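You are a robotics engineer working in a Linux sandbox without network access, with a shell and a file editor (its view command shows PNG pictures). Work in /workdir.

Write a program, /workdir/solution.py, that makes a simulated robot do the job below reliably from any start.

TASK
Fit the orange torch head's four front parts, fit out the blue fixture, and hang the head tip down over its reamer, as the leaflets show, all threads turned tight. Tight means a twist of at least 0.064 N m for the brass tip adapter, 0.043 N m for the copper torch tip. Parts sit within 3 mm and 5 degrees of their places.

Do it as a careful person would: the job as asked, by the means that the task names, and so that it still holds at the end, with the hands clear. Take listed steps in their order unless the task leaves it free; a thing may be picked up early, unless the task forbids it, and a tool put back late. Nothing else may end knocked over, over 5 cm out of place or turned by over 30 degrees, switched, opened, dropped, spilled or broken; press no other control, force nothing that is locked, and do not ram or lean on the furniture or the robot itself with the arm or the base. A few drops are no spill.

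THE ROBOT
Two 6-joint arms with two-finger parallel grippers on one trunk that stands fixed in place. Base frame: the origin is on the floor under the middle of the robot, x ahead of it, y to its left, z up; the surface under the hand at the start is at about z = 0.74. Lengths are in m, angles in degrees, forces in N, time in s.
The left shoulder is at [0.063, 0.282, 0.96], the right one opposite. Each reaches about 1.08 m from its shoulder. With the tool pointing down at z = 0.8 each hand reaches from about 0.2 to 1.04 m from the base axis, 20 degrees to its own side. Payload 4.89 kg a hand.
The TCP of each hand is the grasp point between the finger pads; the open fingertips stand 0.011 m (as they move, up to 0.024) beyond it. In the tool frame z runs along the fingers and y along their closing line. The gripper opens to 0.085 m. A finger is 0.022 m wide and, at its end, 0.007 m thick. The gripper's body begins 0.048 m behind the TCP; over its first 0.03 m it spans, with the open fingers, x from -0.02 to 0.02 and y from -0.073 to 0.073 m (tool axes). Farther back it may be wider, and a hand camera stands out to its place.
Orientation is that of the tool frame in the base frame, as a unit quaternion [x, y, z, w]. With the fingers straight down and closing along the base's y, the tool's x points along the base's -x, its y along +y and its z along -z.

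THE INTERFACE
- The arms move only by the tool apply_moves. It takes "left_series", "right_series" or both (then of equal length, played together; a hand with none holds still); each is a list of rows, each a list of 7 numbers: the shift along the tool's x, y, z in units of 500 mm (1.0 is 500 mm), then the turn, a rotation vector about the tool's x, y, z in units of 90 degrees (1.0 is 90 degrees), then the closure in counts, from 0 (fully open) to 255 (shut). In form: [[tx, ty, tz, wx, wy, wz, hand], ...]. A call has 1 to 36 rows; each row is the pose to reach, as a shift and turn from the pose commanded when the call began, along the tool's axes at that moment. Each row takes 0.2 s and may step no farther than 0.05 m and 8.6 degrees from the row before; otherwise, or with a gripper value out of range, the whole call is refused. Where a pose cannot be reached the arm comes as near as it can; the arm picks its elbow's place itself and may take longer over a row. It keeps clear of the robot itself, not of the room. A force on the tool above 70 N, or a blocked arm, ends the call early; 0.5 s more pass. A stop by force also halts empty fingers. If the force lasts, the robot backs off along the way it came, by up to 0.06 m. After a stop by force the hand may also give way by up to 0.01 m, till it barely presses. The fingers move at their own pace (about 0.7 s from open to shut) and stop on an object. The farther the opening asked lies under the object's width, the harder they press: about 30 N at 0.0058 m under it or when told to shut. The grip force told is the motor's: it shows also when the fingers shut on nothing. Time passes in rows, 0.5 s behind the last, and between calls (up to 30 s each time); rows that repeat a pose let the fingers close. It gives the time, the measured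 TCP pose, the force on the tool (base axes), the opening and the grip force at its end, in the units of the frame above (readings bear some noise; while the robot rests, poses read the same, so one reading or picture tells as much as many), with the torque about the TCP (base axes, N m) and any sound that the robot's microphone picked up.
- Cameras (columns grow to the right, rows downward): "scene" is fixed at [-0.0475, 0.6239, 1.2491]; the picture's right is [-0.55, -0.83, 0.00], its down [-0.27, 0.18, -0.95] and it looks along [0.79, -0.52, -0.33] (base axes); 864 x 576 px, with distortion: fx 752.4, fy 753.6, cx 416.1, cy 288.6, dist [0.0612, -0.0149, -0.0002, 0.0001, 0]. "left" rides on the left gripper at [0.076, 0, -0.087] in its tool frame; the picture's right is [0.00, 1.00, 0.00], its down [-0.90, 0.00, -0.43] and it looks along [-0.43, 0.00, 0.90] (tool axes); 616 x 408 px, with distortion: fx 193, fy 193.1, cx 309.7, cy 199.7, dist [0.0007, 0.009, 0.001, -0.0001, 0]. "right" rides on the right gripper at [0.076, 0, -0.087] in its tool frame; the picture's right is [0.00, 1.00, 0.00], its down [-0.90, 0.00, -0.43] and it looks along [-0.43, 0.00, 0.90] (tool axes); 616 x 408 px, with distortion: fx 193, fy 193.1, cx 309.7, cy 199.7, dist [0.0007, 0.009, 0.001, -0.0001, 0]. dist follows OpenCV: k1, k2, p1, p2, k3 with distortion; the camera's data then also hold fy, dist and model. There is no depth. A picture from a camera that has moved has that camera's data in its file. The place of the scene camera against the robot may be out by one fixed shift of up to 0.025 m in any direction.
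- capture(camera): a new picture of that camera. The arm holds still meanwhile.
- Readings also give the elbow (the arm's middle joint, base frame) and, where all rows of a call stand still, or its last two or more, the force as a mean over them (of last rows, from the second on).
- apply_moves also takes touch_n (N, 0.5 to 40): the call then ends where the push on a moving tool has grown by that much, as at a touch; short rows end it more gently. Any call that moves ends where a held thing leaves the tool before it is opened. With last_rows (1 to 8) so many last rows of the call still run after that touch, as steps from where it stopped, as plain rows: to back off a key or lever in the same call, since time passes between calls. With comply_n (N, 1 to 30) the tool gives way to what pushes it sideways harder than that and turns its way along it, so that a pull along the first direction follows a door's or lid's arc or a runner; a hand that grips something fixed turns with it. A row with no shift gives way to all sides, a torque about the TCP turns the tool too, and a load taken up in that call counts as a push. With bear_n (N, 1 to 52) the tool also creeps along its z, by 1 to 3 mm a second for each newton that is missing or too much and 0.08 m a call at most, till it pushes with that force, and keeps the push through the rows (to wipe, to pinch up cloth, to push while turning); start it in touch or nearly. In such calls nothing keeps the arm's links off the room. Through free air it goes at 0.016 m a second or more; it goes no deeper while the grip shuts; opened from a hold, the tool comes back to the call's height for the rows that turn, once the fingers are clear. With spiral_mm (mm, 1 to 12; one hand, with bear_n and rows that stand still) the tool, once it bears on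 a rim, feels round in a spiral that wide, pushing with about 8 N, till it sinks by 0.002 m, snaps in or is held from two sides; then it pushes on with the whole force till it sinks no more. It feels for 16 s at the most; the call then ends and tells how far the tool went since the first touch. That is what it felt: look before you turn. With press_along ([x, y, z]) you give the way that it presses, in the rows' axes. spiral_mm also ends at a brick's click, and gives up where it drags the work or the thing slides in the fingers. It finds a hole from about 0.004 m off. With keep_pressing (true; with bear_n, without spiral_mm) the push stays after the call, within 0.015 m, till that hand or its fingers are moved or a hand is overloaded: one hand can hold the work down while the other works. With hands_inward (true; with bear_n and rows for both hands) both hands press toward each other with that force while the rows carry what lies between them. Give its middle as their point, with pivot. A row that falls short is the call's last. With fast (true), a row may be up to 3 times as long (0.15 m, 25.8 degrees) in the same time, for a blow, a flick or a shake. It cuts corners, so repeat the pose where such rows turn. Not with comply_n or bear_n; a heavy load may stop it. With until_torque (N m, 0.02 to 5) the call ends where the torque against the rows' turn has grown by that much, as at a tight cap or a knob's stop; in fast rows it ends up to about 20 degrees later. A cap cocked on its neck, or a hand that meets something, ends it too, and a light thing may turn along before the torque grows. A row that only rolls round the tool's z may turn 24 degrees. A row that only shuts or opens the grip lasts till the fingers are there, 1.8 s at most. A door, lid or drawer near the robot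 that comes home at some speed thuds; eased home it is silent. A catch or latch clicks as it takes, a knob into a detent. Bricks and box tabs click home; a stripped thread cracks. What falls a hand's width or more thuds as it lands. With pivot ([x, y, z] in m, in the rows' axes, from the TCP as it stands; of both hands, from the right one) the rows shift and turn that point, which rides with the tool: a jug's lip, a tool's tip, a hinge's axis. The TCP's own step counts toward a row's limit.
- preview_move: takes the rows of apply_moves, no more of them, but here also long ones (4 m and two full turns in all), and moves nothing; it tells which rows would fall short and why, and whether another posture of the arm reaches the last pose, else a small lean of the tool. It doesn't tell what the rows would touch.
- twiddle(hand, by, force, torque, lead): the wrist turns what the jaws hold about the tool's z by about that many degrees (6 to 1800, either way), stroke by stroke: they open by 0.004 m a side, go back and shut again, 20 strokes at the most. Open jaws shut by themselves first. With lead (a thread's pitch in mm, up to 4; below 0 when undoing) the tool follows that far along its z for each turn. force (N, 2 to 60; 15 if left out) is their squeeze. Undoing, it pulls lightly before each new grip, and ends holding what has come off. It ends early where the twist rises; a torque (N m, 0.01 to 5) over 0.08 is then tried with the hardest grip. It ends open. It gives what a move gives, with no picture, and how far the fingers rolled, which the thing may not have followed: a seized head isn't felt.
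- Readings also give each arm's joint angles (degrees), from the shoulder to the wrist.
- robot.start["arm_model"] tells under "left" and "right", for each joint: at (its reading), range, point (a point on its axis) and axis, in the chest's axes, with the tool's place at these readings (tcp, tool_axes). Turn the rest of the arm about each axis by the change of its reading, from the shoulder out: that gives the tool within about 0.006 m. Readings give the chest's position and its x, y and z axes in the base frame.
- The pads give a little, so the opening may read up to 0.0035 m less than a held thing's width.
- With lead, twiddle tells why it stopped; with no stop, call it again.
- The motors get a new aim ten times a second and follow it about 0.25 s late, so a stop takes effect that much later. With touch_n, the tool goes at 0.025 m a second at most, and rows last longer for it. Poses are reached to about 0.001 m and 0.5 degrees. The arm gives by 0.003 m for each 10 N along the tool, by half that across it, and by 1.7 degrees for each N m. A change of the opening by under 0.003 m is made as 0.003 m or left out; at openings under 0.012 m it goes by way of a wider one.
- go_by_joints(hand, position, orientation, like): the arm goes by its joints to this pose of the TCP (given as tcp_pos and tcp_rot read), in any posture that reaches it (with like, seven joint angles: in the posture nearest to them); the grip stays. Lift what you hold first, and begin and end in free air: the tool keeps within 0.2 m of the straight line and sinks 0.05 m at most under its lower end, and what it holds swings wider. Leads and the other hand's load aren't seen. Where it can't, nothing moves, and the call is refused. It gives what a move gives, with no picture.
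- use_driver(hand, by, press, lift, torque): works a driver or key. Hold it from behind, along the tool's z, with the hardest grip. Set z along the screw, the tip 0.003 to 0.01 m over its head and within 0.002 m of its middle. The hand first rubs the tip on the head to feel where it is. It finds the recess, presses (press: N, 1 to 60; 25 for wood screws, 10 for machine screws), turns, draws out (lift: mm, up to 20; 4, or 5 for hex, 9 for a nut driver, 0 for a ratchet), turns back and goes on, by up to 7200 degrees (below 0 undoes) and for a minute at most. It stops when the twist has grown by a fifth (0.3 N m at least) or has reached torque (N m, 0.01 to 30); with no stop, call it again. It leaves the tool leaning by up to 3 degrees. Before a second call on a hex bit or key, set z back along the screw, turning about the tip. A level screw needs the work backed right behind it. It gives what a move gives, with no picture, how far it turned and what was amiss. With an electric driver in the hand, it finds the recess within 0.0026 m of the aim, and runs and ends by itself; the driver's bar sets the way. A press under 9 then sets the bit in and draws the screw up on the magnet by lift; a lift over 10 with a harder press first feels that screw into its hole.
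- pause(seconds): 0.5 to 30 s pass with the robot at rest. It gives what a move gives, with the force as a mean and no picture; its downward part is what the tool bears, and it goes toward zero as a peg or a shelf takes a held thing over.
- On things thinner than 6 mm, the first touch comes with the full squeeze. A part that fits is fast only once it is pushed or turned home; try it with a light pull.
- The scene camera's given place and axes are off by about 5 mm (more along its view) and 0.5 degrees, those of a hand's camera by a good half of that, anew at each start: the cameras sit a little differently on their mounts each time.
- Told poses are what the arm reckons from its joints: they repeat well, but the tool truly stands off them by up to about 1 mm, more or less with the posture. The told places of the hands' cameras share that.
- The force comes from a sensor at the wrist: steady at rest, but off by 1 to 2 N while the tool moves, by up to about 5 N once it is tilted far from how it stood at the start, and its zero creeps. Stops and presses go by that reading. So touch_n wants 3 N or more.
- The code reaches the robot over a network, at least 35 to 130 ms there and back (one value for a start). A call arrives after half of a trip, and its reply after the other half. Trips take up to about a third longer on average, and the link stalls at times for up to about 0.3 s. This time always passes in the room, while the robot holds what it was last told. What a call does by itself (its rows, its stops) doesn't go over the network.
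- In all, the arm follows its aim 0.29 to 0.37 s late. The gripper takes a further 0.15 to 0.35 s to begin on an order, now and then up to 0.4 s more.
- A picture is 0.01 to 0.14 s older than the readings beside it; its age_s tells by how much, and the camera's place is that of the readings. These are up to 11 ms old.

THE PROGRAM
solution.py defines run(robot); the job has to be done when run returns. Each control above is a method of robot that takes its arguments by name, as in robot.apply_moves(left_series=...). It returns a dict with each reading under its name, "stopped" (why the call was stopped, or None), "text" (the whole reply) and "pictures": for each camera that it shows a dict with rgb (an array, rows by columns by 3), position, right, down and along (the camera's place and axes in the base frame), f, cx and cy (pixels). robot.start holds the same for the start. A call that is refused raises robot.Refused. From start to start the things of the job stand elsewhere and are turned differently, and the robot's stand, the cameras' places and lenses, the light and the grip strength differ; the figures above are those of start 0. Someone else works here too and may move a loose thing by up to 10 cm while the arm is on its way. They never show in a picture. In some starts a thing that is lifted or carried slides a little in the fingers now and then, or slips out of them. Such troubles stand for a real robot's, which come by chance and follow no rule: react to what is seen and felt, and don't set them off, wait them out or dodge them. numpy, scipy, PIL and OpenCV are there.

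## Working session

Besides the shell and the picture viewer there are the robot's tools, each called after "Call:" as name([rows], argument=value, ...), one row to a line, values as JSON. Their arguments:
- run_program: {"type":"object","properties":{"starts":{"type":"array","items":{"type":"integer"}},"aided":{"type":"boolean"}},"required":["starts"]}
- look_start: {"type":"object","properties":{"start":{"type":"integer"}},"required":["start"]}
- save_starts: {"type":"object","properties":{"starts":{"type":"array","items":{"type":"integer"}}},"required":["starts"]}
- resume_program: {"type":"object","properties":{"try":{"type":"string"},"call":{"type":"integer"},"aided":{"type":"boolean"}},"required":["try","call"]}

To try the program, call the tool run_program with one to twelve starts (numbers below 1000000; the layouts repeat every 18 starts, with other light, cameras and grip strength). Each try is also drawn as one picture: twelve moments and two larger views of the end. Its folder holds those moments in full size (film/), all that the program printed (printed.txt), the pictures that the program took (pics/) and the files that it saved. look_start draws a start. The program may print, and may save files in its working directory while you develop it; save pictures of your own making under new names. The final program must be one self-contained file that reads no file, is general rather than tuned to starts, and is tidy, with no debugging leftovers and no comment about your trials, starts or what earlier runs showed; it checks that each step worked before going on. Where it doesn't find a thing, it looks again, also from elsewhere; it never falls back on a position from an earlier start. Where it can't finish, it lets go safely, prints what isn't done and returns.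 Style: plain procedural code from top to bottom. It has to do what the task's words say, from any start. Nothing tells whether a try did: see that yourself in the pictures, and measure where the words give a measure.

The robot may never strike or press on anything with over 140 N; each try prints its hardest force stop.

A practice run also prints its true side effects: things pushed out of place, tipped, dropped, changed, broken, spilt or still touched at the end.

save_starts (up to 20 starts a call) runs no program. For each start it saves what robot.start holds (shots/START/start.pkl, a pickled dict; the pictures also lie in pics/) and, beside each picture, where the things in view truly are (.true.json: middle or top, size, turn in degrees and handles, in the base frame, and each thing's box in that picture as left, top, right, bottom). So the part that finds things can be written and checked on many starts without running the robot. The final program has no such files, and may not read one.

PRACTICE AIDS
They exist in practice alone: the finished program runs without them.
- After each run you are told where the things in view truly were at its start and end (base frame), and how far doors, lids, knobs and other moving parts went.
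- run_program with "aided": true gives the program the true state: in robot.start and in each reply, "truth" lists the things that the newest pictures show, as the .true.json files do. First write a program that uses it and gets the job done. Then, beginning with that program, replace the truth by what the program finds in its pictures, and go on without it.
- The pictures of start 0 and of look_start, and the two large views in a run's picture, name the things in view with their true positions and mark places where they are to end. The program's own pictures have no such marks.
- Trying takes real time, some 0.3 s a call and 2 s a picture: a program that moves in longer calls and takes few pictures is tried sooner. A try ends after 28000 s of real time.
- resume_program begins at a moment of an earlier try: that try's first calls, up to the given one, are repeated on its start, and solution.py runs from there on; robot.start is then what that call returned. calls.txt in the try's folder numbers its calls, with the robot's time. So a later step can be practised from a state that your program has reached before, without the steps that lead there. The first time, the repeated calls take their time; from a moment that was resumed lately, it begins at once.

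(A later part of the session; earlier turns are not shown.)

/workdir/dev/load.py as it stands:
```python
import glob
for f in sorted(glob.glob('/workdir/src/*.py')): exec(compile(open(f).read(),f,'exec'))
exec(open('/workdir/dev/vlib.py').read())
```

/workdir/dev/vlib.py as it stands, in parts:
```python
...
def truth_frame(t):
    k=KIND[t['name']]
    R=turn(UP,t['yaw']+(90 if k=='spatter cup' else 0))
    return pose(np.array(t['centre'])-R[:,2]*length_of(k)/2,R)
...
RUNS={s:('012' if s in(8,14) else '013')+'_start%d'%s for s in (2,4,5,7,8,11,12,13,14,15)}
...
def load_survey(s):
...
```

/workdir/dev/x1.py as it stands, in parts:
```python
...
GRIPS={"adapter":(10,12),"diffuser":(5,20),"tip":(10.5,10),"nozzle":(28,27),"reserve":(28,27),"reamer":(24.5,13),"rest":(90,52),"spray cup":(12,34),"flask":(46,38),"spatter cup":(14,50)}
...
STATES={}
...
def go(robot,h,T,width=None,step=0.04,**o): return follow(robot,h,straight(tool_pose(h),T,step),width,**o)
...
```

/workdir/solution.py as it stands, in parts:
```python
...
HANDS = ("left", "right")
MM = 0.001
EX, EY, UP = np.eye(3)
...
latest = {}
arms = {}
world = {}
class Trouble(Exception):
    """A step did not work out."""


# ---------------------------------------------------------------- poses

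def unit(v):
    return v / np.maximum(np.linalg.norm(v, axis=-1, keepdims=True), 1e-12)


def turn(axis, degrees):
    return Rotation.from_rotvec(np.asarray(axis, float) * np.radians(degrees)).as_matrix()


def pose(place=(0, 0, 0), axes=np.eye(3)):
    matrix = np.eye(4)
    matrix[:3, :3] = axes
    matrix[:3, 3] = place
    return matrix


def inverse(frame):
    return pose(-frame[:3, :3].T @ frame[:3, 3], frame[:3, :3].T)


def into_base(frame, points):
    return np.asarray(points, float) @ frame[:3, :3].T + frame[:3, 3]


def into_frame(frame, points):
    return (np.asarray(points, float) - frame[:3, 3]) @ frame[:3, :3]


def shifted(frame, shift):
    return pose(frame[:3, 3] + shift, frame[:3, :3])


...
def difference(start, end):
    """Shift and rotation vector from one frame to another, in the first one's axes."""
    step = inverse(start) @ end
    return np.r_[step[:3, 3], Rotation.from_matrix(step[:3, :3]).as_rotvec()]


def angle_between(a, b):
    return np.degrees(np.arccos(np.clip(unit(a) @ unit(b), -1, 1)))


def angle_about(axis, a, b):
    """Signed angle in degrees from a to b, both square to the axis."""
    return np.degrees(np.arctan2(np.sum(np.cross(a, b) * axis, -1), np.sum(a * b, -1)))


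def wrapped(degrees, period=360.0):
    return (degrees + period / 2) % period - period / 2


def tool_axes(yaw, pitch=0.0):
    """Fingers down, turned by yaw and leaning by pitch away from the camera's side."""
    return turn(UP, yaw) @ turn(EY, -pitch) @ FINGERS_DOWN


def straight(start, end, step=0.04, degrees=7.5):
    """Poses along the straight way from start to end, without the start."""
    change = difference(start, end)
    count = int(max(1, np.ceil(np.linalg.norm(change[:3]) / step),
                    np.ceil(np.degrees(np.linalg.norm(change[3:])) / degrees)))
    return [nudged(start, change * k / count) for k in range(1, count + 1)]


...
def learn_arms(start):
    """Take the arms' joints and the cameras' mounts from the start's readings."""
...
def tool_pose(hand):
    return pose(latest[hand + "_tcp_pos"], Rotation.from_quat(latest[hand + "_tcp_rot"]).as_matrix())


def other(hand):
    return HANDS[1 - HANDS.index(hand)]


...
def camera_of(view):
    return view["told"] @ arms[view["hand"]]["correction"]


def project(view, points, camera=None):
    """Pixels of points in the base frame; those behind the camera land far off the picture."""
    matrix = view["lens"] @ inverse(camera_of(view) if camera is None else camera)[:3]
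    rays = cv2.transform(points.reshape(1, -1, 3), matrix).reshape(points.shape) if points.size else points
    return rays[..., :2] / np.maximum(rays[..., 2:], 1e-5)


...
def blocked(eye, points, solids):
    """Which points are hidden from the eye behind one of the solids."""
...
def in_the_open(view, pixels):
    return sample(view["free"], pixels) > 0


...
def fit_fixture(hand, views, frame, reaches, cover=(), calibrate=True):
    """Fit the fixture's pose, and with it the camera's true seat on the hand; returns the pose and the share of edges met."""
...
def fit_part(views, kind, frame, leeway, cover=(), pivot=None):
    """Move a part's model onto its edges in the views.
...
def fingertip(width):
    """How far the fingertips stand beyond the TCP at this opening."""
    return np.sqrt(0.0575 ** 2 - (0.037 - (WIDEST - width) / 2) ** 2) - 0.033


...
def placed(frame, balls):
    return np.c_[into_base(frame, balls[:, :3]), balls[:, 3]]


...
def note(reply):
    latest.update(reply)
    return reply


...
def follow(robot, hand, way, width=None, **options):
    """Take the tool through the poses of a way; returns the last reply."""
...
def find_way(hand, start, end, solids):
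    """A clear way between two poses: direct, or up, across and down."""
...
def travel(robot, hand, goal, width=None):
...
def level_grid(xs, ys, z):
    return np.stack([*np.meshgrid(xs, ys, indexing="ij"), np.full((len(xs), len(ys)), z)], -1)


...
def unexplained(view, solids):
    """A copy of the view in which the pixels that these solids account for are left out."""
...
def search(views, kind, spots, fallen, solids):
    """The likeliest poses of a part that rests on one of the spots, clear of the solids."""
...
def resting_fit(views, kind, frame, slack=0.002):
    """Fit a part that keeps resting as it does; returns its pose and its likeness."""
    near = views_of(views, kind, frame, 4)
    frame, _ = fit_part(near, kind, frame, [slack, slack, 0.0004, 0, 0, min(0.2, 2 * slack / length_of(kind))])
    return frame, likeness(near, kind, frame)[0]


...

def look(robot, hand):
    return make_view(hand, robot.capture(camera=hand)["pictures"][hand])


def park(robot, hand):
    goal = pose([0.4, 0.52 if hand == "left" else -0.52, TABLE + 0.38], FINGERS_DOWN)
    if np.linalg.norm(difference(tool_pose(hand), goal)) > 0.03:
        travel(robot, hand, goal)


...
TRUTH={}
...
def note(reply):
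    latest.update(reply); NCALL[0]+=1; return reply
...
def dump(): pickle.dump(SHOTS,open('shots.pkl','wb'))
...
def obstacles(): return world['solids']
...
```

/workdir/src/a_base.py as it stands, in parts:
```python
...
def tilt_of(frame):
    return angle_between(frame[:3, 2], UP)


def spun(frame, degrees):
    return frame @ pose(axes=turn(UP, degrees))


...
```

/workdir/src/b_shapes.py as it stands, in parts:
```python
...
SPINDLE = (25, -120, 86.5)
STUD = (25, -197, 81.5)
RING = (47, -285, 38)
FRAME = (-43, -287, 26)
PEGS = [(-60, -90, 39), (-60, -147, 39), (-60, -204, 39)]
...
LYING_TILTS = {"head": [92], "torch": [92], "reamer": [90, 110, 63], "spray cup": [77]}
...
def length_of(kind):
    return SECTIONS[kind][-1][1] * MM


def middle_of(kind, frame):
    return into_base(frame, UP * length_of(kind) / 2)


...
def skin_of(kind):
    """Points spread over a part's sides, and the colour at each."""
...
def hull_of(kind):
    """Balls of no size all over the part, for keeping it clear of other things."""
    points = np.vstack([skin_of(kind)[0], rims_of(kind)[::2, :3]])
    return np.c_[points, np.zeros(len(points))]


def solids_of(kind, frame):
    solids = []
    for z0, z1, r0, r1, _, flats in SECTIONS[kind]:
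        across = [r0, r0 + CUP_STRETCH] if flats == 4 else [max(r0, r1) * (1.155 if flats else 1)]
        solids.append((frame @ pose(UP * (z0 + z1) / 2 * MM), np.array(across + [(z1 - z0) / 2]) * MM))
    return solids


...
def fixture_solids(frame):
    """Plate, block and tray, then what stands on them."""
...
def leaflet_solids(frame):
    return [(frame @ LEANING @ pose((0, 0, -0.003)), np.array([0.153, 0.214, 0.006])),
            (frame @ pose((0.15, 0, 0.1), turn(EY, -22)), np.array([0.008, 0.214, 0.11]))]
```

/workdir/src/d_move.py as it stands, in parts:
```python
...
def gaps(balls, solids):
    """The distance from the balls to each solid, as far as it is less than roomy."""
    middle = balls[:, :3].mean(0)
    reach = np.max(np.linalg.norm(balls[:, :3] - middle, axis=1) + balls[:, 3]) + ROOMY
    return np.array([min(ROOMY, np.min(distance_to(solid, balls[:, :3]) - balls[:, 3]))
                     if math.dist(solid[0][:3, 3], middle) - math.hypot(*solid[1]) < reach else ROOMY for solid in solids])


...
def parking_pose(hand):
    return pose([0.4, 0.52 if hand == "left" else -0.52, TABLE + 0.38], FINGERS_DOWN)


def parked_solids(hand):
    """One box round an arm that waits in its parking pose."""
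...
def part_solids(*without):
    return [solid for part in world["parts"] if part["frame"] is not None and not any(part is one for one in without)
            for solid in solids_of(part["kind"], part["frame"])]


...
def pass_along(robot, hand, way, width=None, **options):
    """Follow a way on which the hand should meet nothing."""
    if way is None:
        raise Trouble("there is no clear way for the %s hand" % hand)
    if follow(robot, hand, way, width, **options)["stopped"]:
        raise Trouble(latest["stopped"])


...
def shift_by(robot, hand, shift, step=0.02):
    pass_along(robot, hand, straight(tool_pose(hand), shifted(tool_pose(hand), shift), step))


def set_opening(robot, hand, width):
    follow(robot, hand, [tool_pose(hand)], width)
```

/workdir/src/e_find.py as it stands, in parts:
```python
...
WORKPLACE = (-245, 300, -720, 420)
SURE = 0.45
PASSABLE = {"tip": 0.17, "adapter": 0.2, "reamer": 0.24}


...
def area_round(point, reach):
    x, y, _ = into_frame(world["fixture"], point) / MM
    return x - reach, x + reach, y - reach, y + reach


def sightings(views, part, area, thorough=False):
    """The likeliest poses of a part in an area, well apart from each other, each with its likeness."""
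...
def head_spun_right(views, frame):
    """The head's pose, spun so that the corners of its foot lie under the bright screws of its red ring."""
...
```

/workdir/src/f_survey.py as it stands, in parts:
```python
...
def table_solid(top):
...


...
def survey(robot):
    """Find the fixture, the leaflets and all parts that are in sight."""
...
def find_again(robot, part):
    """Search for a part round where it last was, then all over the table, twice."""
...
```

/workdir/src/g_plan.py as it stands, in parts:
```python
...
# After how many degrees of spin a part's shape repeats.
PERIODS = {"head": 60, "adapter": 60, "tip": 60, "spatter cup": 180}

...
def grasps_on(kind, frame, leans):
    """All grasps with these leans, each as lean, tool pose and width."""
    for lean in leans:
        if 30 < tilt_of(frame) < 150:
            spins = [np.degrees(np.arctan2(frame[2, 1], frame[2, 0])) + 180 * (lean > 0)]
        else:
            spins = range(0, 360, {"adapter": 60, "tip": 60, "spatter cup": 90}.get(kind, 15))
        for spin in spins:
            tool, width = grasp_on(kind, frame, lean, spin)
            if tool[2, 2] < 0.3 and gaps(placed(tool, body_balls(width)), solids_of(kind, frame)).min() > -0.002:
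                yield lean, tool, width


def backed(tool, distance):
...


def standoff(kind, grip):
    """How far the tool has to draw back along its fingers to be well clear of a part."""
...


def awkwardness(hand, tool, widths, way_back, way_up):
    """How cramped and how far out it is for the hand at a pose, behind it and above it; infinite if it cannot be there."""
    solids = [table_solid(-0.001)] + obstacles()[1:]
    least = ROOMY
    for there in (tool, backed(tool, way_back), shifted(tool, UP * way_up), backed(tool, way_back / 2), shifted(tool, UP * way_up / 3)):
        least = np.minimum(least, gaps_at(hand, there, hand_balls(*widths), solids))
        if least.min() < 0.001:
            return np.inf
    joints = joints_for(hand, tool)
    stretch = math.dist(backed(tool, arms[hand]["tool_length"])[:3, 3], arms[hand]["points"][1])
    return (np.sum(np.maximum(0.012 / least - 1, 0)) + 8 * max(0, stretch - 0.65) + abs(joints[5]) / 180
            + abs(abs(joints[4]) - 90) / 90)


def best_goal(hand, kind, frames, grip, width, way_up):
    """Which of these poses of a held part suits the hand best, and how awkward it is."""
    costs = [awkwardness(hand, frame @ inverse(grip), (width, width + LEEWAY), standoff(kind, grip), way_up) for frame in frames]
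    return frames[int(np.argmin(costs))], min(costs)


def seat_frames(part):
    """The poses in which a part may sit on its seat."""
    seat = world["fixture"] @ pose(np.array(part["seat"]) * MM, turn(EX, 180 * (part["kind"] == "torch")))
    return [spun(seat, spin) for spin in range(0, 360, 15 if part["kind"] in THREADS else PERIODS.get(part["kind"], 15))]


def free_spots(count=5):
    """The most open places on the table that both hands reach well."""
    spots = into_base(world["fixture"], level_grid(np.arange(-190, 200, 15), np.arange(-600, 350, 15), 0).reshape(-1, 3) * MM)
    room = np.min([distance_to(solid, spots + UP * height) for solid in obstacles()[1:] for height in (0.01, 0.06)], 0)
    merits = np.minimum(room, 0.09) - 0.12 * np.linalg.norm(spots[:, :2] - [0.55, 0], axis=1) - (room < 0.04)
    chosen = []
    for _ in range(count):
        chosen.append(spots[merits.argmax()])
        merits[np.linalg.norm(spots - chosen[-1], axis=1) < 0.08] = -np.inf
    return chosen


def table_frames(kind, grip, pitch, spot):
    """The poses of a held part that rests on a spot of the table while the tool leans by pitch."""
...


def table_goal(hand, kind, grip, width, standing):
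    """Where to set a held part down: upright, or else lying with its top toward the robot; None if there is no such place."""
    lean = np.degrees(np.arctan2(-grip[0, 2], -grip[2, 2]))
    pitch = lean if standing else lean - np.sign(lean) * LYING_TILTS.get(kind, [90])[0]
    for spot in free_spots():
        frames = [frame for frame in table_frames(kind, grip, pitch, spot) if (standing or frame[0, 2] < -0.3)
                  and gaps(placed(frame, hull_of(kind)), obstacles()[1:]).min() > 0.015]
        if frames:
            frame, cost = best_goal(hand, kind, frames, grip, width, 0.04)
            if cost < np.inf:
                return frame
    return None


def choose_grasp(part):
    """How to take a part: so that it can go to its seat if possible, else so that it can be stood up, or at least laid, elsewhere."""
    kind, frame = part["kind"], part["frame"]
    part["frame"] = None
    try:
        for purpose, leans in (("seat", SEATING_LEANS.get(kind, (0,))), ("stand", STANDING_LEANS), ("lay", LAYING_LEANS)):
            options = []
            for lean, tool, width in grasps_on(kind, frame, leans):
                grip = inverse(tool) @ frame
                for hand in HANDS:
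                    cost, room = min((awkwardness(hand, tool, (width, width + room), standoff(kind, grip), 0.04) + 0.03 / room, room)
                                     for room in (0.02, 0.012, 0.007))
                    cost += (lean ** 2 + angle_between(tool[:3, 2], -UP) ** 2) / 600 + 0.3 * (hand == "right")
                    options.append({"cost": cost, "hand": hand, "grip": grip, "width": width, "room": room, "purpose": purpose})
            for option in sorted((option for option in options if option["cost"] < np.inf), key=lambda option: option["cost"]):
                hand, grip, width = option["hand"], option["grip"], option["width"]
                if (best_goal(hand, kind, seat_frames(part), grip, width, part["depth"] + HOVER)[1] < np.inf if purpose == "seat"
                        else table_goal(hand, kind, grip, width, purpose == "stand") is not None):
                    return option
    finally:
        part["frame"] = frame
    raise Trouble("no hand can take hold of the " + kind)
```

```bash
cd /workdir && cat > dev/ed.py <<'EOF'
import glob
def sub(path, old, new, n=1):
    if len(path)==1: path=glob.glob('/workdir/src/%s_*.py'%path)[0]
    s=open(path).read(); assert s.count(old)==n,(path,old,s.count(old)); open(path,'w').write(s.replace(old,new))
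def put(path, name, new):
    """replace top-level function `name`"""
    import re
    if len(path)==1: path=glob.glob('/workdir/src/%s_*.py'%path)[0]
    s=open(path).read(); m=re.search(r'^def %s\(.*?(?=^\S|\Z)'%name,s,re.S|re.M); assert m,name
    m2=re.search(r'^\S',s[m.start()+4:].split('\n',1)[1],re.M); first=s.index('\n',m.start())+1
    end=first+m2.start() if m2 else len(s)
    new=new.strip('\n')
    open(path,'w').write((s[:m.start()]+(new+'\n\n\n' if new else '')+s[end:]).rstrip('\n')+'\n')
EOF
python3 - <<'EOF'
exec(open('/workdir/dev/ed.py').read())
sub('a','''    """A step did not work out."""
''','''    """A step did not work out."""


class Lost(Trouble):
    """A thing cannot be found, however long it is looked for."""
''')
sub('f','''def look(robot''','''STATIONS = [(-120, -300), (-120, -550), (130, -550), (130, -300), (-120, 30), (-120, 270), (130, 270), (130, 30)]
EASIEST_FIRST = ["head", "spatter cup", "flask", "rest", "nozzle", "reserve", "spray cup", "reamer", "diffuser", "adapter", "tip"]


def look(robot''')
sub('g','PERIODS = {"head": 60, "adapter": 60, "tip": 60, "spatter cup": 180}','PERIODS = {"head": 60, "spatter cup": 180}\nHOVER = 0.03\nLEEWAY = 0.012')
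sub('g','range(0, 360, {"adapter": 60, "tip": 60, "spatter cup": 90}.get(kind, 15))','range(0, 360, 90 if kind == "spatter cup" else 15)')
sub('g','15 if part["kind"] in THREADS else PERIODS','PERIODS')
sub('g','''def awkwardness(hand, tool, widths, way_back, way_up):''','''def awkwardness(hand, part, frame, grip, widths, way_up):''')
sub('g','''at a pose, behind it and above it; infinite if it cannot be there."""
    solids = [table_solid(-0.001)] + obstacles()[1:]
''','''at a grasp, behind it and above it; infinite if it cannot be there."""
    tool, way_back, solids = frame @ inverse(grip), standoff(part["kind"], grip), obstacles(part)
''')
put('g','best_goal','''
def best_goal(part, grasp, frames, way_up):
    """Which of these poses of a held part suits the hand best; None if none will do."""
    widths = grasp["width"], grasp["width"] + LEEWAY
    costs = [awkwardness(grasp["hand"], part, frame, grasp["grip"], widths, way_up) for frame in frames]
    return frames[int(np.argmin(costs))] if min(costs, default=np.inf) < np.inf else None
''')
put('g','seat_frames','''
def seat_of(part):
    return world["fixture"] @ pose(part["seat"], turn(EX, 180 * (part["kind"] == "torch")))


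def seat_goal(part, grasp):
    """The pose in which a held part is best put on its seat."""
    frames = [spun(seat_of(part), spin) for spin in range(0, 360, PERIODS.get(part["kind"], 15))]
    return best_goal(part, grasp, frames, part["depth"] + HOVER)
''')
put('g','table_goal','''
def table_goal(part, grasp, standing):
    """Where to set a held part down: upright, or else lying with its top toward the robot; None if there is no such place."""
    kind, grip = part["kind"], grasp["grip"]
    lean = np.degrees(np.arctan2(-grip[0, 2], -grip[2, 2]))
    pitch = lean if standing else lean - np.sign(lean) * LYING_TILTS.get(kind, [90])[0]
    for spot in free_spots(part):
        frames = [frame for frame in table_frames(kind, grip, pitch, spot) if (standing or frame[0, 2] < -0.3)
                  and gaps(placed(frame, hull_of(kind)), obstacles(part)[1:]).min() > 0.015]
        goal = best_goal(part, grasp, frames, 0.04)
        if goal is not None:
            return goal
    return None
''')
sub('g','def free_spots(count=5):','def free_spots(part):'); sub('g','for solid in obstacles()[1:] for height','for solid in obstacles(part)[1:] for height'); sub('g','in range(count):','in range(5):')
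put('g','choose_grasp','''
def choose_grasp(part):
    """How to take a part: so that it can go to its seat if possible, else so that it can be stood up, or at least laid, elsewhere."""
    kind, frame = part["kind"], part["frame"]
    for purpose, leans in (("seat", SEATING_LEANS.get(kind, (0,))), ("stand", STANDING_LEANS), ("lay", LAYING_LEANS)):
        grasps = []
        for lean, tool, width in grasps_on(kind, frame, leans):
            grip = inverse(tool) @ frame
            for hand in HANDS:
                cost, room = min((awkwardness(hand, part, frame, grip, (width, width + room), 0.04) + 0.03 / room, room)
                                 for room in (0.02, 0.012, 0.007))
                cost += (lean ** 2 + angle_between(tool[:3, 2], -UP) ** 2) / 1500 + 0.3 * (hand == "right")
                if cost < np.inf:
                    grasps.append({"cost": cost, "hand": hand, "grip": grip, "width": width, "room": room, "purpose": purpose})
        for grasp in sorted(grasps, key=lambda grasp: grasp["cost"]):
            if (seat_goal(part, grasp) if purpose == "seat" else table_goal(part, grasp, purpose == "stand")) is not None:
                return grasp
    raise Trouble("no hand can take hold of it")
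''')
EOF
cat > src/h_work.py <<'EOF'


# ---------------------------------------------------------------- handling

def lose(part, place):
    part.update(frame=None, last=place, seated=False, fast=False)


def holds(hand):
    return abs(latest[hand + "_width"] - arms[hand]["load"]["width"]) < 0.0045


def held_frame(hand):
    return tool_pose(hand) @ arms[hand]["load"]["grip"]


def lower_end(kind, frame):
    return into_base(frame, UP * length_of(kind) * (frame[2, 2] < 0))


def touching(robot, hand, way, push):
    """Follow a way till the tool meets something; tells whether it did."""
    stopped = follow(robot, hand, way, touch_n=push)["stopped"]
    if stopped and "as was asked" not in stopped:
        raise Trouble(stopped)
    return bool(stopped)


def lower(robot, hand, distance, push):
    """Go slowly straight down; tells whether the tool met something."""
    legs = max(1, int(np.ceil(distance / 0.028)))
    return any(touching(robot, hand, straight(tool_pose(hand), shifted(tool_pose(hand), -UP * distance / legs), 0.0008), push)
               for _ in range(legs))


def centre(robot, hand, point, spot):
    """Bring a point that rides on the tool over a spot, keeping its height."""
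    for gain in (0.9, 0.6, 0.6):
        miss = (spot - into_base(tool_pose(hand), point)) * [1, 1, 0]
        if np.linalg.norm(miss) < 0.0005 or touching(robot, hand, [shifted(tool_pose(hand), gain * miss)], 8):
            break


def close_in(robot, hand, tool):
    """Bring the open fingers along their own line to a grasp."""
    ahead = backed(tool, max(0, -into_frame(tool, tool_pose(hand)[:3, 3])[2] - 0.02))
    pass_along(robot, hand, straight(tool_pose(hand), ahead, 0.01))
    centre(robot, hand, np.zeros(3), ahead[:3, 3])
    touching(robot, hand, straight(ahead, tool, 0.004), 6)
    if math.dist(tool_pose(hand)[:3, 3], tool[:3, 3]) > 0.003:
        pass_along(robot, hand, straight(tool_pose(hand), backed(ahead, 0.02), 0.02))
        raise Trouble("the fingers met something")


def check_neighbours(view, part):
    """Forget the places of loose parts that a picture ought to show but does not."""
    eye = camera_of(view)[:3, 3]
    for one in world["parts"]:
        if one is not part and one["frame"] is not None and not one["seated"]:
            points = into_base(one["frame"], skin_of(one["kind"])[0])
            if math.dist(points.mean(0), eye) < 0.3 and blocked(eye, points, obstacles(one)).mean() < 0.3:
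                rest = unexplained(view, part_solids(one))
                if in_the_open(rest, project(rest, points)).mean() > 0.9 and resting_fit([rest], one["kind"], one["frame"])[1] < GONE:
                    lose(one, points.mean(0))


def pick_up(robot, part):
    """Take a part with the hand and the grasp that suit it best."""
    kind = part["kind"]
    part.update(choose_grasp(part))
    hand, tool = part["hand"], part["frame"] @ inverse(part["grip"])
    before = backed(tool, standoff(kind, part["grip"]))
    travel(robot, hand, before, part["width"] + part["room"])
    view = look(robot, hand)
    frame, score = resting_fit([unexplained(view, part_solids(part))], kind, part["frame"], 0.0025)
    check_neighbours(view, part)
    if kind == "spatter cup" or tilt_of(frame) > 30:
        tool = frame @ inverse(part["grip"])
    else:
        tool = shifted(tool, (frame - part["frame"])[:3, 3])
    lose(part, middle_of(kind, frame))
    if score < 0.8 * PASSABLE.get(kind, 0.3):
        raise Trouble("it is no longer where it was")
    close_in(robot, hand, tool)
    set_opening(robot, hand, 0)
    arms[hand]["load"] = part
    if not holds(hand):
        arms[hand]["load"] = None
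        set_opening(robot, hand, part["width"] + part["room"])
        pass_along(robot, hand, straight(tool_pose(hand), before, 0.02))
        raise Trouble("the fingers did not close on it")
    grip = inverse(tool_pose(hand)) @ frame
    middle, axis = middle_of(kind, grip) * [1, 0, 1], unit(grip[:3, 2] * [1, 0, 1])
    part["grip"] = pose(middle - axis * length_of(kind) / 2, turn(np.cross(grip[:3, 2], axis), 57.3) @ grip[:3, :3])
    shift_by(robot, hand, UP * 0.035, 0.007)


def check_grip(view, part):
    """See how the part sits in the fingers, whether as it was taken or slid."""
    kind, hand = part["kind"], part["hand"]
    tool, frame = tool_pose(hand), held_frame(hand)
    if not holds(hand):
        raise Trouble("it has left the fingers")
    across = unit(np.cross(tool[:3, 1], frame[:3, 2]))
    pivot = pose(into_base(frame, UP * GRIPS[kind][0] * MM), np.c_[across, np.cross(frame[:3, 2], across), frame[:3, 2]])
    swivel = 0.3 * (kind in THREADS)
    if kind == "head":
        frame = head_spun_right([view], frame)
    taken, share = fit_part([view], kind, frame, [0.0008, 0.0004, 0.0004, 0.004, 0.008, swivel], pivot=pivot)
    slid, slid_share = fit_part([view], kind, frame, [0.003, 0.0004, 0.005, 0.004, 0.12, swivel], pivot=pivot)
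    frame = slid if slid_share > share + 0.07 else taken
    part["grip"] = inverse(tool) @ (head_spun_right([view], frame) if kind == "head" else frame)


def let_go(robot, part):
    hand = part["hand"]
    part["frame"], arms[hand]["load"] = held_frame(hand), None
    set_opening(robot, hand, part["width"] + LEEWAY)
    shift_by(robot, hand, -tool_pose(hand)[:3, 2] * standoff(part["kind"], part["grip"]), 0.012)


def set_down(robot, part):
    """Put a held part on a free spot of the table, upright if that can be done."""
    kind, hand = part["kind"], part["hand"]
    goals = (table_goal(part, part, standing) for standing in (True, False))
    goal = next((goal for goal in goals if goal is not None), None)
    if goal is None:
        raise Trouble("there is no free spot for it")
    travel(robot, hand, shifted(goal, UP * HOVER) @ inverse(part["grip"]))
    check_grip(look(robot, hand), part)
    tool = spun(goal, np.degrees(difference(goal, held_frame(hand))[5])) @ inverse(part["grip"])
    touching(robot, hand, straight(tool_pose(hand), shifted(tool, UP * 0.005), 0.003, 3), 5)
    lower(robot, hand, 0.012, 3)
    let_go(robot, part)
    part["frame"] = shifted(goal, (part["frame"] - goal)[:3, 3] * [1, 1, 0])


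def part_of_kind(kind):
    return next(part for part in world["parts"] if part["kind"] == kind)


def seat_in_view(view, part):
    """Where the picture shows the middle of a held part's seat."""
    held = solids_of(part["kind"], held_frame(part["hand"]))
    if part["kind"] not in GUIDES:
        frame, _ = fit_fixture(part["hand"], [view], world["fixture"], (3, 2, 1.5, 1.5), held + part_solids(), calibrate=False)
        return into_base(frame, part["seat"])
    guide = part_of_kind(GUIDES[part["kind"]])
    top = UP * length_of(guide["kind"])
    frame, _ = fit_part([view], guide["kind"], guide["frame"], [0.0015, 0.0015, 0.0002, 0.006, 0.006, 0.3 * (guide["kind"] in THREADS)],
                        held + obstacles(guide), pose(into_base(guide["frame"], top)))
    return np.r_[into_base(frame, top)[:2], seat_of(part)[2, 3]]


def feel_in(robot, part, seat):
    """Lower a held part onto its seat; where it lands on the rim, lift it and try right beside."""
    kind, hand = part["kind"], part["hand"]
    end, aim = into_frame(seat @ inverse(part["grip"]), lower_end(kind, seat)), lower_end(kind, seat)
    pass_along(robot, hand, straight(tool_pose(hand), shifted(seat, UP * (part["depth"] + 0.005)) @ inverse(part["grip"]), 0.008, 3))
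    pattern = level_grid(np.arange(-6, 6.1, 0.25), np.arange(-6, 6.1, 0.25), 0).reshape(-1, 3)
    pattern = pattern[np.argsort(np.linalg.norm(pattern, axis=1))] * part["step"]
    spots, ledge = aim + pattern, part["depth"]
    for _ in range(24):
        centre(robot, hand, end, spots[0])
        lower(robot, hand, into_base(tool_pose(hand), end)[2] - aim[2] + 0.005, 6)
        reached = into_base(tool_pose(hand), end)
        if reached[2] - aim[2] < part["home"]:
            return
        if reached[2] - aim[2] < ledge - 0.004:
            spots, ledge = reached + pattern, reached[2] - aim[2]
        for tried, apart in ((spots[0], 0.5), (reached, 0.9)):
            spots = spots[np.linalg.norm((spots - tried)[:, :2], axis=1) > apart * part["step"]]
        shift_by(robot, hand, UP * 0.003)
    raise Trouble("it would not go onto its seat")


def put_on_seat(robot, part):
    kind, hand = part["kind"], part["hand"]
    seat = seat_goal(part, part)
    if seat is None:
        raise Trouble("the hand cannot get to its seat")
    travel(robot, hand, shifted(seat, UP * (part["depth"] + HOVER)) @ inverse(part["grip"]))
    view = look(robot, hand)
    check_grip(view, part)
    spin = np.degrees(difference(seat, held_frame(hand))[5])
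    seat = pose(seat_in_view(view, part), spun(seat, spin - wrapped(spin, PERIODS.get(kind, 1e-6)))[:3, :3])
    part["yaw"] = angle_about(UP, -EX, tool_pose(hand)[:3, 0] * [1, 1, 0])
    if kind in THREADS and tilt_of(part["grip"]) < 176:
        raise Trouble("it sits askew in the fingers")
    world["clicked"] = False
    feel_in(robot, part, seat)
    part["seated"] = True
    if kind in THREADS:
        note(robot.twiddle(hand=hand, by=300, force=20, torque=THREADS[kind], lead=PITCH))
    let_go(robot, part)


def check_seat(robot, part):
    """Look whether a part sits on its seat, and where exactly."""
    kind, view = part["kind"], look(robot, part["hand"])
    frame, share = fit_part([view], kind, part["frame"], [0.001, 0.001, 0.0005, 0.01, 0.01, 0.3 * (kind in THREADS)], obstacles(part))
    if share < 0.25:
        lose(part, middle_of(kind, frame))
        raise Trouble("it is not on its seat")
    part["frame"] = frame


def above(part, height, width):
    """The tool's pose with the fingertips at a height on a seated part's axis."""
    return pose(into_base(part["frame"], UP * height) + UP * fingertip(width), tool_axes(part["yaw"]))


def screw_tight(robot, part):
    kind, hand = part["kind"], part["hand"]
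    tool = above(part, GRIPS[kind][0] * MM - 0.008, part["width"])
    travel(robot, hand, backed(tool, 0.05), part["width"] + LEEWAY)
    close_in(robot, hand, tool)
    for _ in range(4):
        stopped = note(robot.twiddle(hand=hand, by=900, force=20, torque=THREADS[kind], lead=PITCH))["stopped"]
        if stopped:
            break
    set_opening(robot, hand, part["width"] + LEEWAY)
    shift_by(robot, hand, UP * 0.05, 0.012)
    if "torque asked" not in (stopped or ""):
        raise Trouble("its thread did not come tight")


def press_home(robot, part):
    """Push a seated part down with the fingertips till it clicks."""
    kind, hand = part["kind"], part["hand"]
    tool = above(part, length_of(kind), CLICKS[kind])
    travel(robot, hand, backed(tool, 0.016), CLICKS[kind])
    centre(robot, hand, UP * fingertip(CLICKS[kind]), tool[:3, 3])
    if lower(robot, hand, 0.028, 4):
        for push in (22, 32):
            if not world["clicked"]:
                follow(robot, hand, [tool_pose(hand)] * 10, bear_n=push)
    proud = tool_pose(hand)[2, 3] - fingertip(CLICKS[kind]) - length_of(kind) - seat_of(part)[2, 3]
    shift_by(robot, hand, UP * 0.055, 0.012)
    if abs(proud) > (0.004 if world["clicked"] else 0.002):
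        raise Trouble("it did not click home")


def fit(robot, part):
    """Do what is still to be done for one part."""
    while not part["seated"]:
        for one in world["parts"]:
            if one["frame"] is None and (one is part or one["last"] is not None):
                find_again(robot, one)
        pick_up(robot, part)
        if part["purpose"] == "seat":
            put_on_seat(robot, part)
        else:
            set_down(robot, part)
            return
    if part["kind"] in THREADS or part["kind"] in CLICKS:
        travel(robot, part["hand"], above(part, length_of(part["kind"]) + HOVER, part["width"]))
        check_seat(robot, part)
        (screw_tight if part["kind"] in THREADS else press_home)(robot, part)
        part["frame"][2, 3] = seat_of(part)[2, 3]
    check_seat(robot, part)
    part["fast"] = True


def free_hands(robot):
    """After trouble: set down what is still held, and note what has been dropped."""
    for hand in HANDS:
        part = arms[hand]["load"]
        if part is not None:
            note(robot.pause(seconds=1.0))
            if holds(hand):
                shift_by(robot, hand, UP * (part["depth"] + 0.02), 0.008)
                set_down(robot, part)
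            else:
                lose(part, held_frame(hand)[:3, 3])
                arms[hand]["load"] = None


def keep_trying(robot, part):
    for _ in range(10):
        try:
            free_hands(robot)
            fit(robot, part)
        except Lost:
            raise
        except (Trouble, robot.Refused) as trouble:
            print("%s: %s" % (part["kind"], trouble))
        if part["fast"]:
            return
    raise Trouble("the %s could not be fitted" % part["kind"])


# ---------------------------------------------------------------- the job

def prepare(robot):
    latest.update(robot.start)
    learn_arms(robot.start)
    for hand in HANDS:
        arms[hand]["parked"] = parked_solids(hand)
    steps = [{"kind": kind, "seat": np.array(seat) * MM, "depth": depth * MM, "home": home * MM, "step": step * MM,
              "frame": None, "last": None, "seated": False, "fast": False} for kind, seat, depth, home, step in JOB]
    world.update(steps=steps, parts=steps[:-1], leaflets=[], clicked=False)


def do_steps(robot):
    for part in world["steps"]:
        if part["kind"] == "torch":
            part["frame"] = world["steps"][0]["frame"]
            world["parts"] = world["steps"][5:]
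        if part["kind"] == "head" and part["frame"] is not None and math.dist(part["frame"][:3, 3], seat_of(part)[:3, 3]) < 0.004:
            part.update(seated=True, fast=True)
        if not part["fast"]:
            keep_trying(robot, part)


def run(robot):
    prepare(robot)
    try:
        survey(robot)
        do_steps(robot)
    except (Trouble, robot.Refused) as trouble:
        print("Stopped:", trouble)
    try:
        free_hands(robot)
        for hand in HANDS:
            park(robot, hand)
    except (Trouble, robot.Refused) as trouble:
        print("The hands could not be cleared:", trouble)
    left = [part["kind"] for part in world["steps"] if not part["fast"]]
    print("Not done: " + ", ".join(left) if left else "All done.")
EOF
cat >> src/b_shapes.py <<'EOF'


# ---------------------------------------------------------------- the steps, in the leaflets' order

# Part; its seat in the fixture's frame; from how high above the seat it has to come straight down; below
# what height it is on; how far to move aside when it lands on the rim (all mm). The torch is the finished head.
JOB = [
    ("head", (0, 0, 16), 12, 3, 1.1),
    ("adapter", (0, 0, 202), 8, 5.5, 1.1),
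    ("diffuser", (0, 0, 202), 32, 6, 1.1),
    ("tip", (0, 0, 227), 7, 5.2, 1.1),
    ("nozzle", (0, 0, 187), 69, 16, 1.1),
    ("reamer", (*SPINDLE[:2], 72.5), 14, 3, 1.2),
    ("rest", (*SPINDLE[:2], 66), 45, 3, 2),
    ("spray cup", (*STUD[:2], 66), 16, 11, 1.1),
    ("flask", (*RING[:2], 16), 22, 3, 1.1),
    ("spatter cup", (*FRAME[:2], 16), 10, 3, 1.1),
    *[("reserve", (*peg[:2], 16), 23, 3, 1.5) for peg in PEGS],
    ("torch", (*SPINDLE[:2], 357), 72, 4, 3),
]
# The twist (N m) to which the threads are turned, the finger opening for pressing the parts that click,
# and the part that shows where another one has to go.
THREADS = {"adapter": 0.11, "tip": 0.075}
PITCH = 1.0
CLICKS = {"diffuser": 0.0155, "nozzle": 0.0135, "spray cup": 0.024}
GUIDES = {"adapter": "head", "diffuser": "adapter", "tip": "adapter", "nozzle": "diffuser", "torch": "rest"}
EOF
python3 - <<'EOF'
exec(open('/workdir/dev/ed.py').read())
sub('e','SURE = 0.45\n','SURE = 0.45\nGONE = 0.13\n')
sub('h','    while not part["seated"]:','    if not part["seated"]:')
EOF
cat > dev/harness.py <<'EOF'

# ======== DEV HARNESS ========
import pickle, copy, time, builtins, traceback, glob
np.set_printoptions(suppress=True, linewidth=200, precision=4)
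LOG=open('log.txt','w'); T0=time.time()
def log(*a): builtins.print(*a,file=LOG,flush=True)
def print(*a): builtins.print(*[str(x)[:110] for x in a],'#%d'%N[0]); log('PRINT',*a)
N=[0]; STATES={}; META={}; TRUTH=[]
KIND={'reamer':'reamer','head rest':'rest','small oil flask':'flask','yellow spatter cup':'spatter cup','silver reserve nozzle':'reserve','orange torch head':'head','brass spray cup':'spray cup','brass tip adapter':'adapter','white gas diffuser':'diffuser','copper torch tip':'tip','copper torch nozzle':'nozzle'}
class Proxy:
    def __init__(s,r): s.r=r; s.start=r.start; s.Refused=r.Refused
    def __getattr__(s,name):
        def call(**k):
            try: r=getattr(s.r,name)(**k)
            except s.Refused as e: log('   REFUSED',name,e); raise
            N[0]+=1
            if name=='capture':
                h=k['camera']; TRUTH[:]=r.get('truth') or []
                META[N[0]]={'hand':h,'latest':{a:b for a,b in latest.items() if a not in('pictures','arm_model','truth')},'truth':list(TRUTH),'state':copy.deepcopy((arms,world))}
                log('   #%d capture %s'%(N[0],h)); return r
            h=k.get('hand') or ('right' if 'right_series' in k else 'left')
            ex=[l for l in r['text'].split('\n') if not l.startswith(('left_','right_','chest','time_s','left joints','right joints'))]
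            ex=' | '.join(l.replace('the force on the tool changed by as much as was asked','TOUCH').split('; the commanded pose')[0][:200] for l in ex)
            o={a:b for a,b in k.items() if not a.endswith('series') and a!='hand'}
            log('   #%d t%.0f %s%s %s n%d %s F%s w%.1f g%.0f %s'%(N[0],r['time_s'],'' if name=='apply_moves' else name,o or '',h[0],len(k.get(h+'_series',[])),r[h+'_tcp_pos'],r[h+'_contact_force'],r[h+'_width']*1000,r[h+'_grasp_force'],ex))
            return r
        return call
def mm(v): return (np.asarray(v)*1000).round(1)
def where(kind,F):
    if F is None: return 'None'
    c=middle_of('head' if kind=='torch' else kind,F); s='%s tilt %.1f az %.0f'%(mm(c),tilt_of(F),np.degrees(np.arctan2(F[1,2],F[0,2])))
    ts=[t for t in TRUTH if KIND.get(t['name'])==kind.replace('torch','head')]
    if ts:
        t=min(ts,key=lambda t:np.linalg.norm(t['centre']-c)); s+=' ERR %s true tilt %s'%(mm(c-t['centre']),t['tilt'])
    return s
def save(): pickle.dump((STATES,META),open('states.pkl','wb'))
def wrap(name,before=None,after=None):
    f=globals()[name]
    def g(*a,**k):
        if before: before(*a,**k)
        t=time.process_time(); r=f(*a,**k)
        if after: after(r,*a,**k)
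        if name in('sightings','choose_grasp','find_way','table_goal') and time.process_time()-t>4: log('  SLOW',name,round(time.process_time()-t))
        return r
    globals()[name]=g
def mark(robot,part):
    STATES[N[0]]=copy.deepcopy((arms,world,{a:b for a,b in latest.items() if a not in('pictures','truth')})); save(); log('MARK',part['kind'],N[0],'real %d'%(time.time()-T0))
LAST={}
def gripstr(G): return '%s lean %.1f side %.1f'%(mm(G[:3,3]),np.degrees(np.arctan2(-G[0,2],-G[2,2])),np.degrees(np.arcsin(G[1,2])))
wrap('fit',mark)
wrap('fit_part',None,lambda r,*a,**k:LAST.setdefault('fits',[]).append(r))
wrap('resting_fit',None,lambda r,v,kind,F,slack=0:slack==0.0025 and log('  pregrasp',kind,'like %.2f'%r[1],'moved',mm(r[0][:3,3]-F[:3,3]),where(kind,r[0])))
wrap('fit_fixture',None,lambda r,h,v,F,*a,**k:log('  fixture',h,len(v),'share %.2f'%r[1],mm(r[0][:3,3]),'yaw %.2f'%np.degrees(r[0][1,0]),mm(difference(np.eye(4),arms[h]['correction'])) if k.get('calibrate',True) else ''))
wrap('sightings',None,lambda r,v,p,*a,**k:log('  sight',p['kind'],len(v),'; '.join('%.2f %s'%(s,where(p['kind'],F).split(' ERR')[0]) for F,s in r[:2])))
wrap('inspect',None,lambda r,rb,p,f:log('  inspected',p['kind'],r,where(p['kind'],p['frame'])))
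wrap('choose_grasp',None,lambda r,p:log('  grasp',p['kind'],r['purpose'],r['hand'],'cost %.1f room %s'%(r['cost'],r['room']),gripstr(r['grip'])))
wrap('check_grip',lambda v,p:LAST.update(g=p['grip']),lambda r,v,p:log('  inhand',p['kind'],gripstr(LAST['g']),'->',gripstr(p['grip']),'shares %.2f %.2f'%(LAST['fits'][-2][1],LAST['fits'][-1][1]),where(p['kind'],held_frame(p['hand']))))
wrap('seat_in_view',None,lambda r,v,p:log('  seat',p['kind'],mm(r-seat_of(p)[:3,3]),'share %.2f'%LAST['fits'][-1][1]))
wrap('feel_in',lambda rb,p,s:LAST.update(seat=s,part=p),lambda r,rb,p,s:LAST.pop('seat'))
wrap('lower',None,lambda r,rb,h,*a:'seat' in LAST and arms[h]['load'] and log('  peck',LAST['part']['kind'],mm(lower_end(LAST['part']['kind'],held_frame(h))-lower_end(LAST['part']['kind'],LAST['seat']))))
wrap('check_seat',None,lambda r,rb,p:log('  seated',p['kind'],'share %.2f'%LAST['fits'][-1][1],mm(p['frame'][:3,3]-seat_of(p)[:3,3]),where(p['kind'],p['frame'])))
wrap('check_neighbours',lambda v,p:LAST.update(n=[q['frame'] is None for q in world['parts']]),lambda r,v,p:[log('  GONE',q['kind']) for q,w in zip(world['parts'],LAST['n']) if q['frame'] is None and not w])
real_run=run
def run(robot):
    global prepare,survey
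    if RESUME:
        a,w,l=pickle.load(open('/workdir/runs/%s/states.pkl'%RESUME[0],'rb'))[0][RESUME[1]]
        arms.update(a); world.update(w); latest.update(l); N[0]=RESUME[1]
        for p,(kind,seat,depth,home,step) in zip(world['steps'],JOB): p.update(seat=np.array(seat)*MM,depth=depth*MM,home=home*MM,step=step*MM)
        prepare=survey=lambda r:None
    try: real_run(Proxy(robot))
    except Exception: log(traceback.format_exc()); builtins.print(traceback.format_exc()[-600:])
    finally: save(); log('END real %d'%(time.time()-T0))
EOF
cat > mk.sh <<'EOF'
#!/bin/bash
# mk.sh [run call] [extra.py]
cd /workdir
if [ "$1" = final ]; then cat src/*.py > solution.py; else
cat src/*.py dev/harness.py > solution.py
if [ -n "$2" ]; then echo "RESUME=('$1',$2)" >> solution.py; else echo "RESUME=None" >> solution.py; fi
[ -n "$EXTRA" ] && cat $EXTRA >> solution.py
fi
python3 -c "exec(open('/workdir/solution.py').read().replace(\"open('log.txt','w')\",'None'))" && wc -l solution.py
EOF
chmod +x mk.sh; ./mk.sh
cat > /tmp/plan.py <<'EOF'
exec(open('/workdir/dev/load.py').read())
class R: pass
for s in [int(a) for a in sys.argv[1:]]:
    V0,V,T=load_survey(s); fx=world['fixture']; fx[2,3]=.74; co={h:arms[h]['correction'] for h in HANDS}
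    r=R(); r.start=pickle.load(open(f'/workdir/runs/{RUNS[s]}/start.pkl','rb'))[0]; prepare(r); world['fixture']=fx
    for t in T:
        if 'leaflet' in t['name']: world['leaflets']+=leaflet_solids(pose([*t['centre'][:2],.74],turn(UP,t['yaw']+90))@pose([-.093,0,0])); continue
        k=KIND[t['name']]; p=next(p for p in world['parts'] if p['kind']==k and p['frame'] is None)
        if t['tilt']<10: p['frame']=truth_frame(t)
        else:
            for h in HANDS: arms[h]['correction']=co[h]
            p['frame']=sightings(V,p,area_round(np.array(t['centre']),30),True)[0][0]
    world['furniture']=[table_solid(0)]+world['leaflets']+fixture_solids(fx)
    line='%d:'%s
    def at(h,T): latest[h+'_tcp_pos']=T[:3,3]; latest[h+'_tcp_rot']=Rotation.from_matrix(T[:3,:3]).as_quat()
    for h in HANDS: at(h,parking_pose(h))
    for p in world['steps']:
        k=p['kind']; t0=time.time()
        if k=='torch': p['frame']=world['steps'][0]['frame']; world['parts']=world['steps'][5:]
        if k=='head' and math.dist(p['frame'][:3,3],seat_of(p)[:3,3])<.004: continue
        line+=' | '+k[:6]
        for n in range(3):
            try: p.update(choose_grasp(p))
            except Trouble: line+=' NOGRASP'; p['frame']=seat_of(p); break
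            h=p['hand']; G=p['grip']; tool=p['frame']@inverse(G); at(other(h),parking_pose(other(h)))
            w1=find_way(h,tool_pose(h),backed(tool,standoff(k,G)),obstacles())
            p['frame']=None; arms[h]['load']=p
            goal=seat_goal(p,p) if p['purpose']=='seat' else table_goal(p,p,p['purpose']=='stand')
            w2=find_way(h,shifted(tool,UP*.035),shifted(goal,UP*(HOVER+p['depth']*(p['purpose']=='seat')))@inverse(G),obstacles())
            p['frame']=goal; arms[h]['load']=None; at(h,backed(goal@inverse(G),standoff(k,G)))
            lean=round(np.degrees(np.arctan2(-G[0,2],-G[2,2])))
            line+=' %s%s%s c%.0f %s/%s'%(h[0].upper(),'' if p['purpose']=='seat' else ' '+p['purpose'],lean or '',p['cost'],w1 and len(w1),w2 and len(w2))
            if p['purpose']=='seat': break
        if time.time()-t0>6: line+=' %ds'%(time.time()-t0)
    print(line,flush=True)
EOF
export OMP_NUM_THREADS=1; (python3 /tmp/plan.py 2 4 5 7 8 > /tmp/o1 2>&1 & python3 /tmp/plan.py 11 12 13 14 15 > /tmp/o2 2>&1; wait); cat /tmp/o1 /tmp/o2
```

```text
1764 solution.py
2: | adapte R c2 16/12 | diffus R c5 27/27 | tip NOGRASP | nozzle L c2 25/10 | reamer NOGRASP | rest R c3 18/14 | spray  R c2 11/11 | flask R stand20 c4 12/25 R c2 6/17 10s | spatte R c3 9/23 | reserv R c2 16/14 | reserv R c2 17/15 | reserv R c2 11/14 | torch L-75 c11 22/35
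Traceback (most recent call last):
  File "/tmp/plan.py", line 12, in <module>
    p['frame']=sightings(V,p,area_round(np.array(t['centre']),30),True)[0][0]
               ~~~~~~~~~~~~~~~~~~~~~~~~~~~~~~~~~~~~~~~~~~~~~~~~~~~~~~~~^^^
IndexError: list index out of range
11: | head L55 c8 16/21 | adapte L c2 13/12 | diffus L stand20 c7 20/18 L c3 6/12 8s | tip L c4 13/11 | nozzle L stand-75 c10 14/30 L c2 24/12 | reamer L c2 11/17 | rest R c4 28/14 | spray  R c2 13/10 | flask R c3 10/10 | spatte R c2 12/13 | reserv R c3 8/19 | reserv R c2 10/11 | reserv R c2 9/11 | torch L-75 c10 20/40
12: | adapte R stand-30 c6 33/50 L c2 20/10 8s | diffus L c4 10/11 | tip L c5 14/11 | nozzle L c2 10/12 | reamer L stand-75 c26 16/39 L c2 22/10 6s | rest L c2 9/11 | spray  R c2 15/14 | flask R c3 10/10 | spatte R c2 12/19 | reserv R c2 16/14 | reserv L c2 25/12 | reserv R c2 13/11 | torch L-75 c11 22/35
13: | head NOGRASP | adapte L stand-45 c11 20/24 L c2 11/11 11s | diffus L c3 11/12 | tip L c4 13/11 | nozzle L c2 12/13 | reamer L c2 11/17 | rest R c2 17/12 | spray  R c2 18/15 | flask R c3 11/12 | spatte R c3 7/12 | reserv L c2 29/15 | reserv L c2 8/16 | reserv R c3 19/17 | torch L-75 c10 20/30
14: | adapte L stand45 c8 27/28 L c2 12/10 | diffus L c3 12/12 | tip L stand-60 c12 27/16 L c2 18/11 6s | nozzle L c2 12/13 | reamer L stand-75 c12 14/28 L c2 22/12 | rest R c2 15/14 | spray  R c4 14/10 | flask R c3 10/11 | spatte R c2 12/16 | reserv R c2 15/12 | reserv R c4 21/20 | reserv L c2 25/8 | torch L-75 c11 37/35
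15: | adapte L c2 19/9 | diffus L c3 11/12 | tip L stand60 c18 17/31 L c2 15/10 | nozzle L c2 12/13 | reamer L c2 11/19 | rest R c2 18/9 | spray  R c2 10/11 | flask R c2 10/12 | spatte R c2 8/10 | reserv R c2 8/21 | reserv R c2 20/16 | reserv R c2 12/14 | torch L-75 c10 19/39
```

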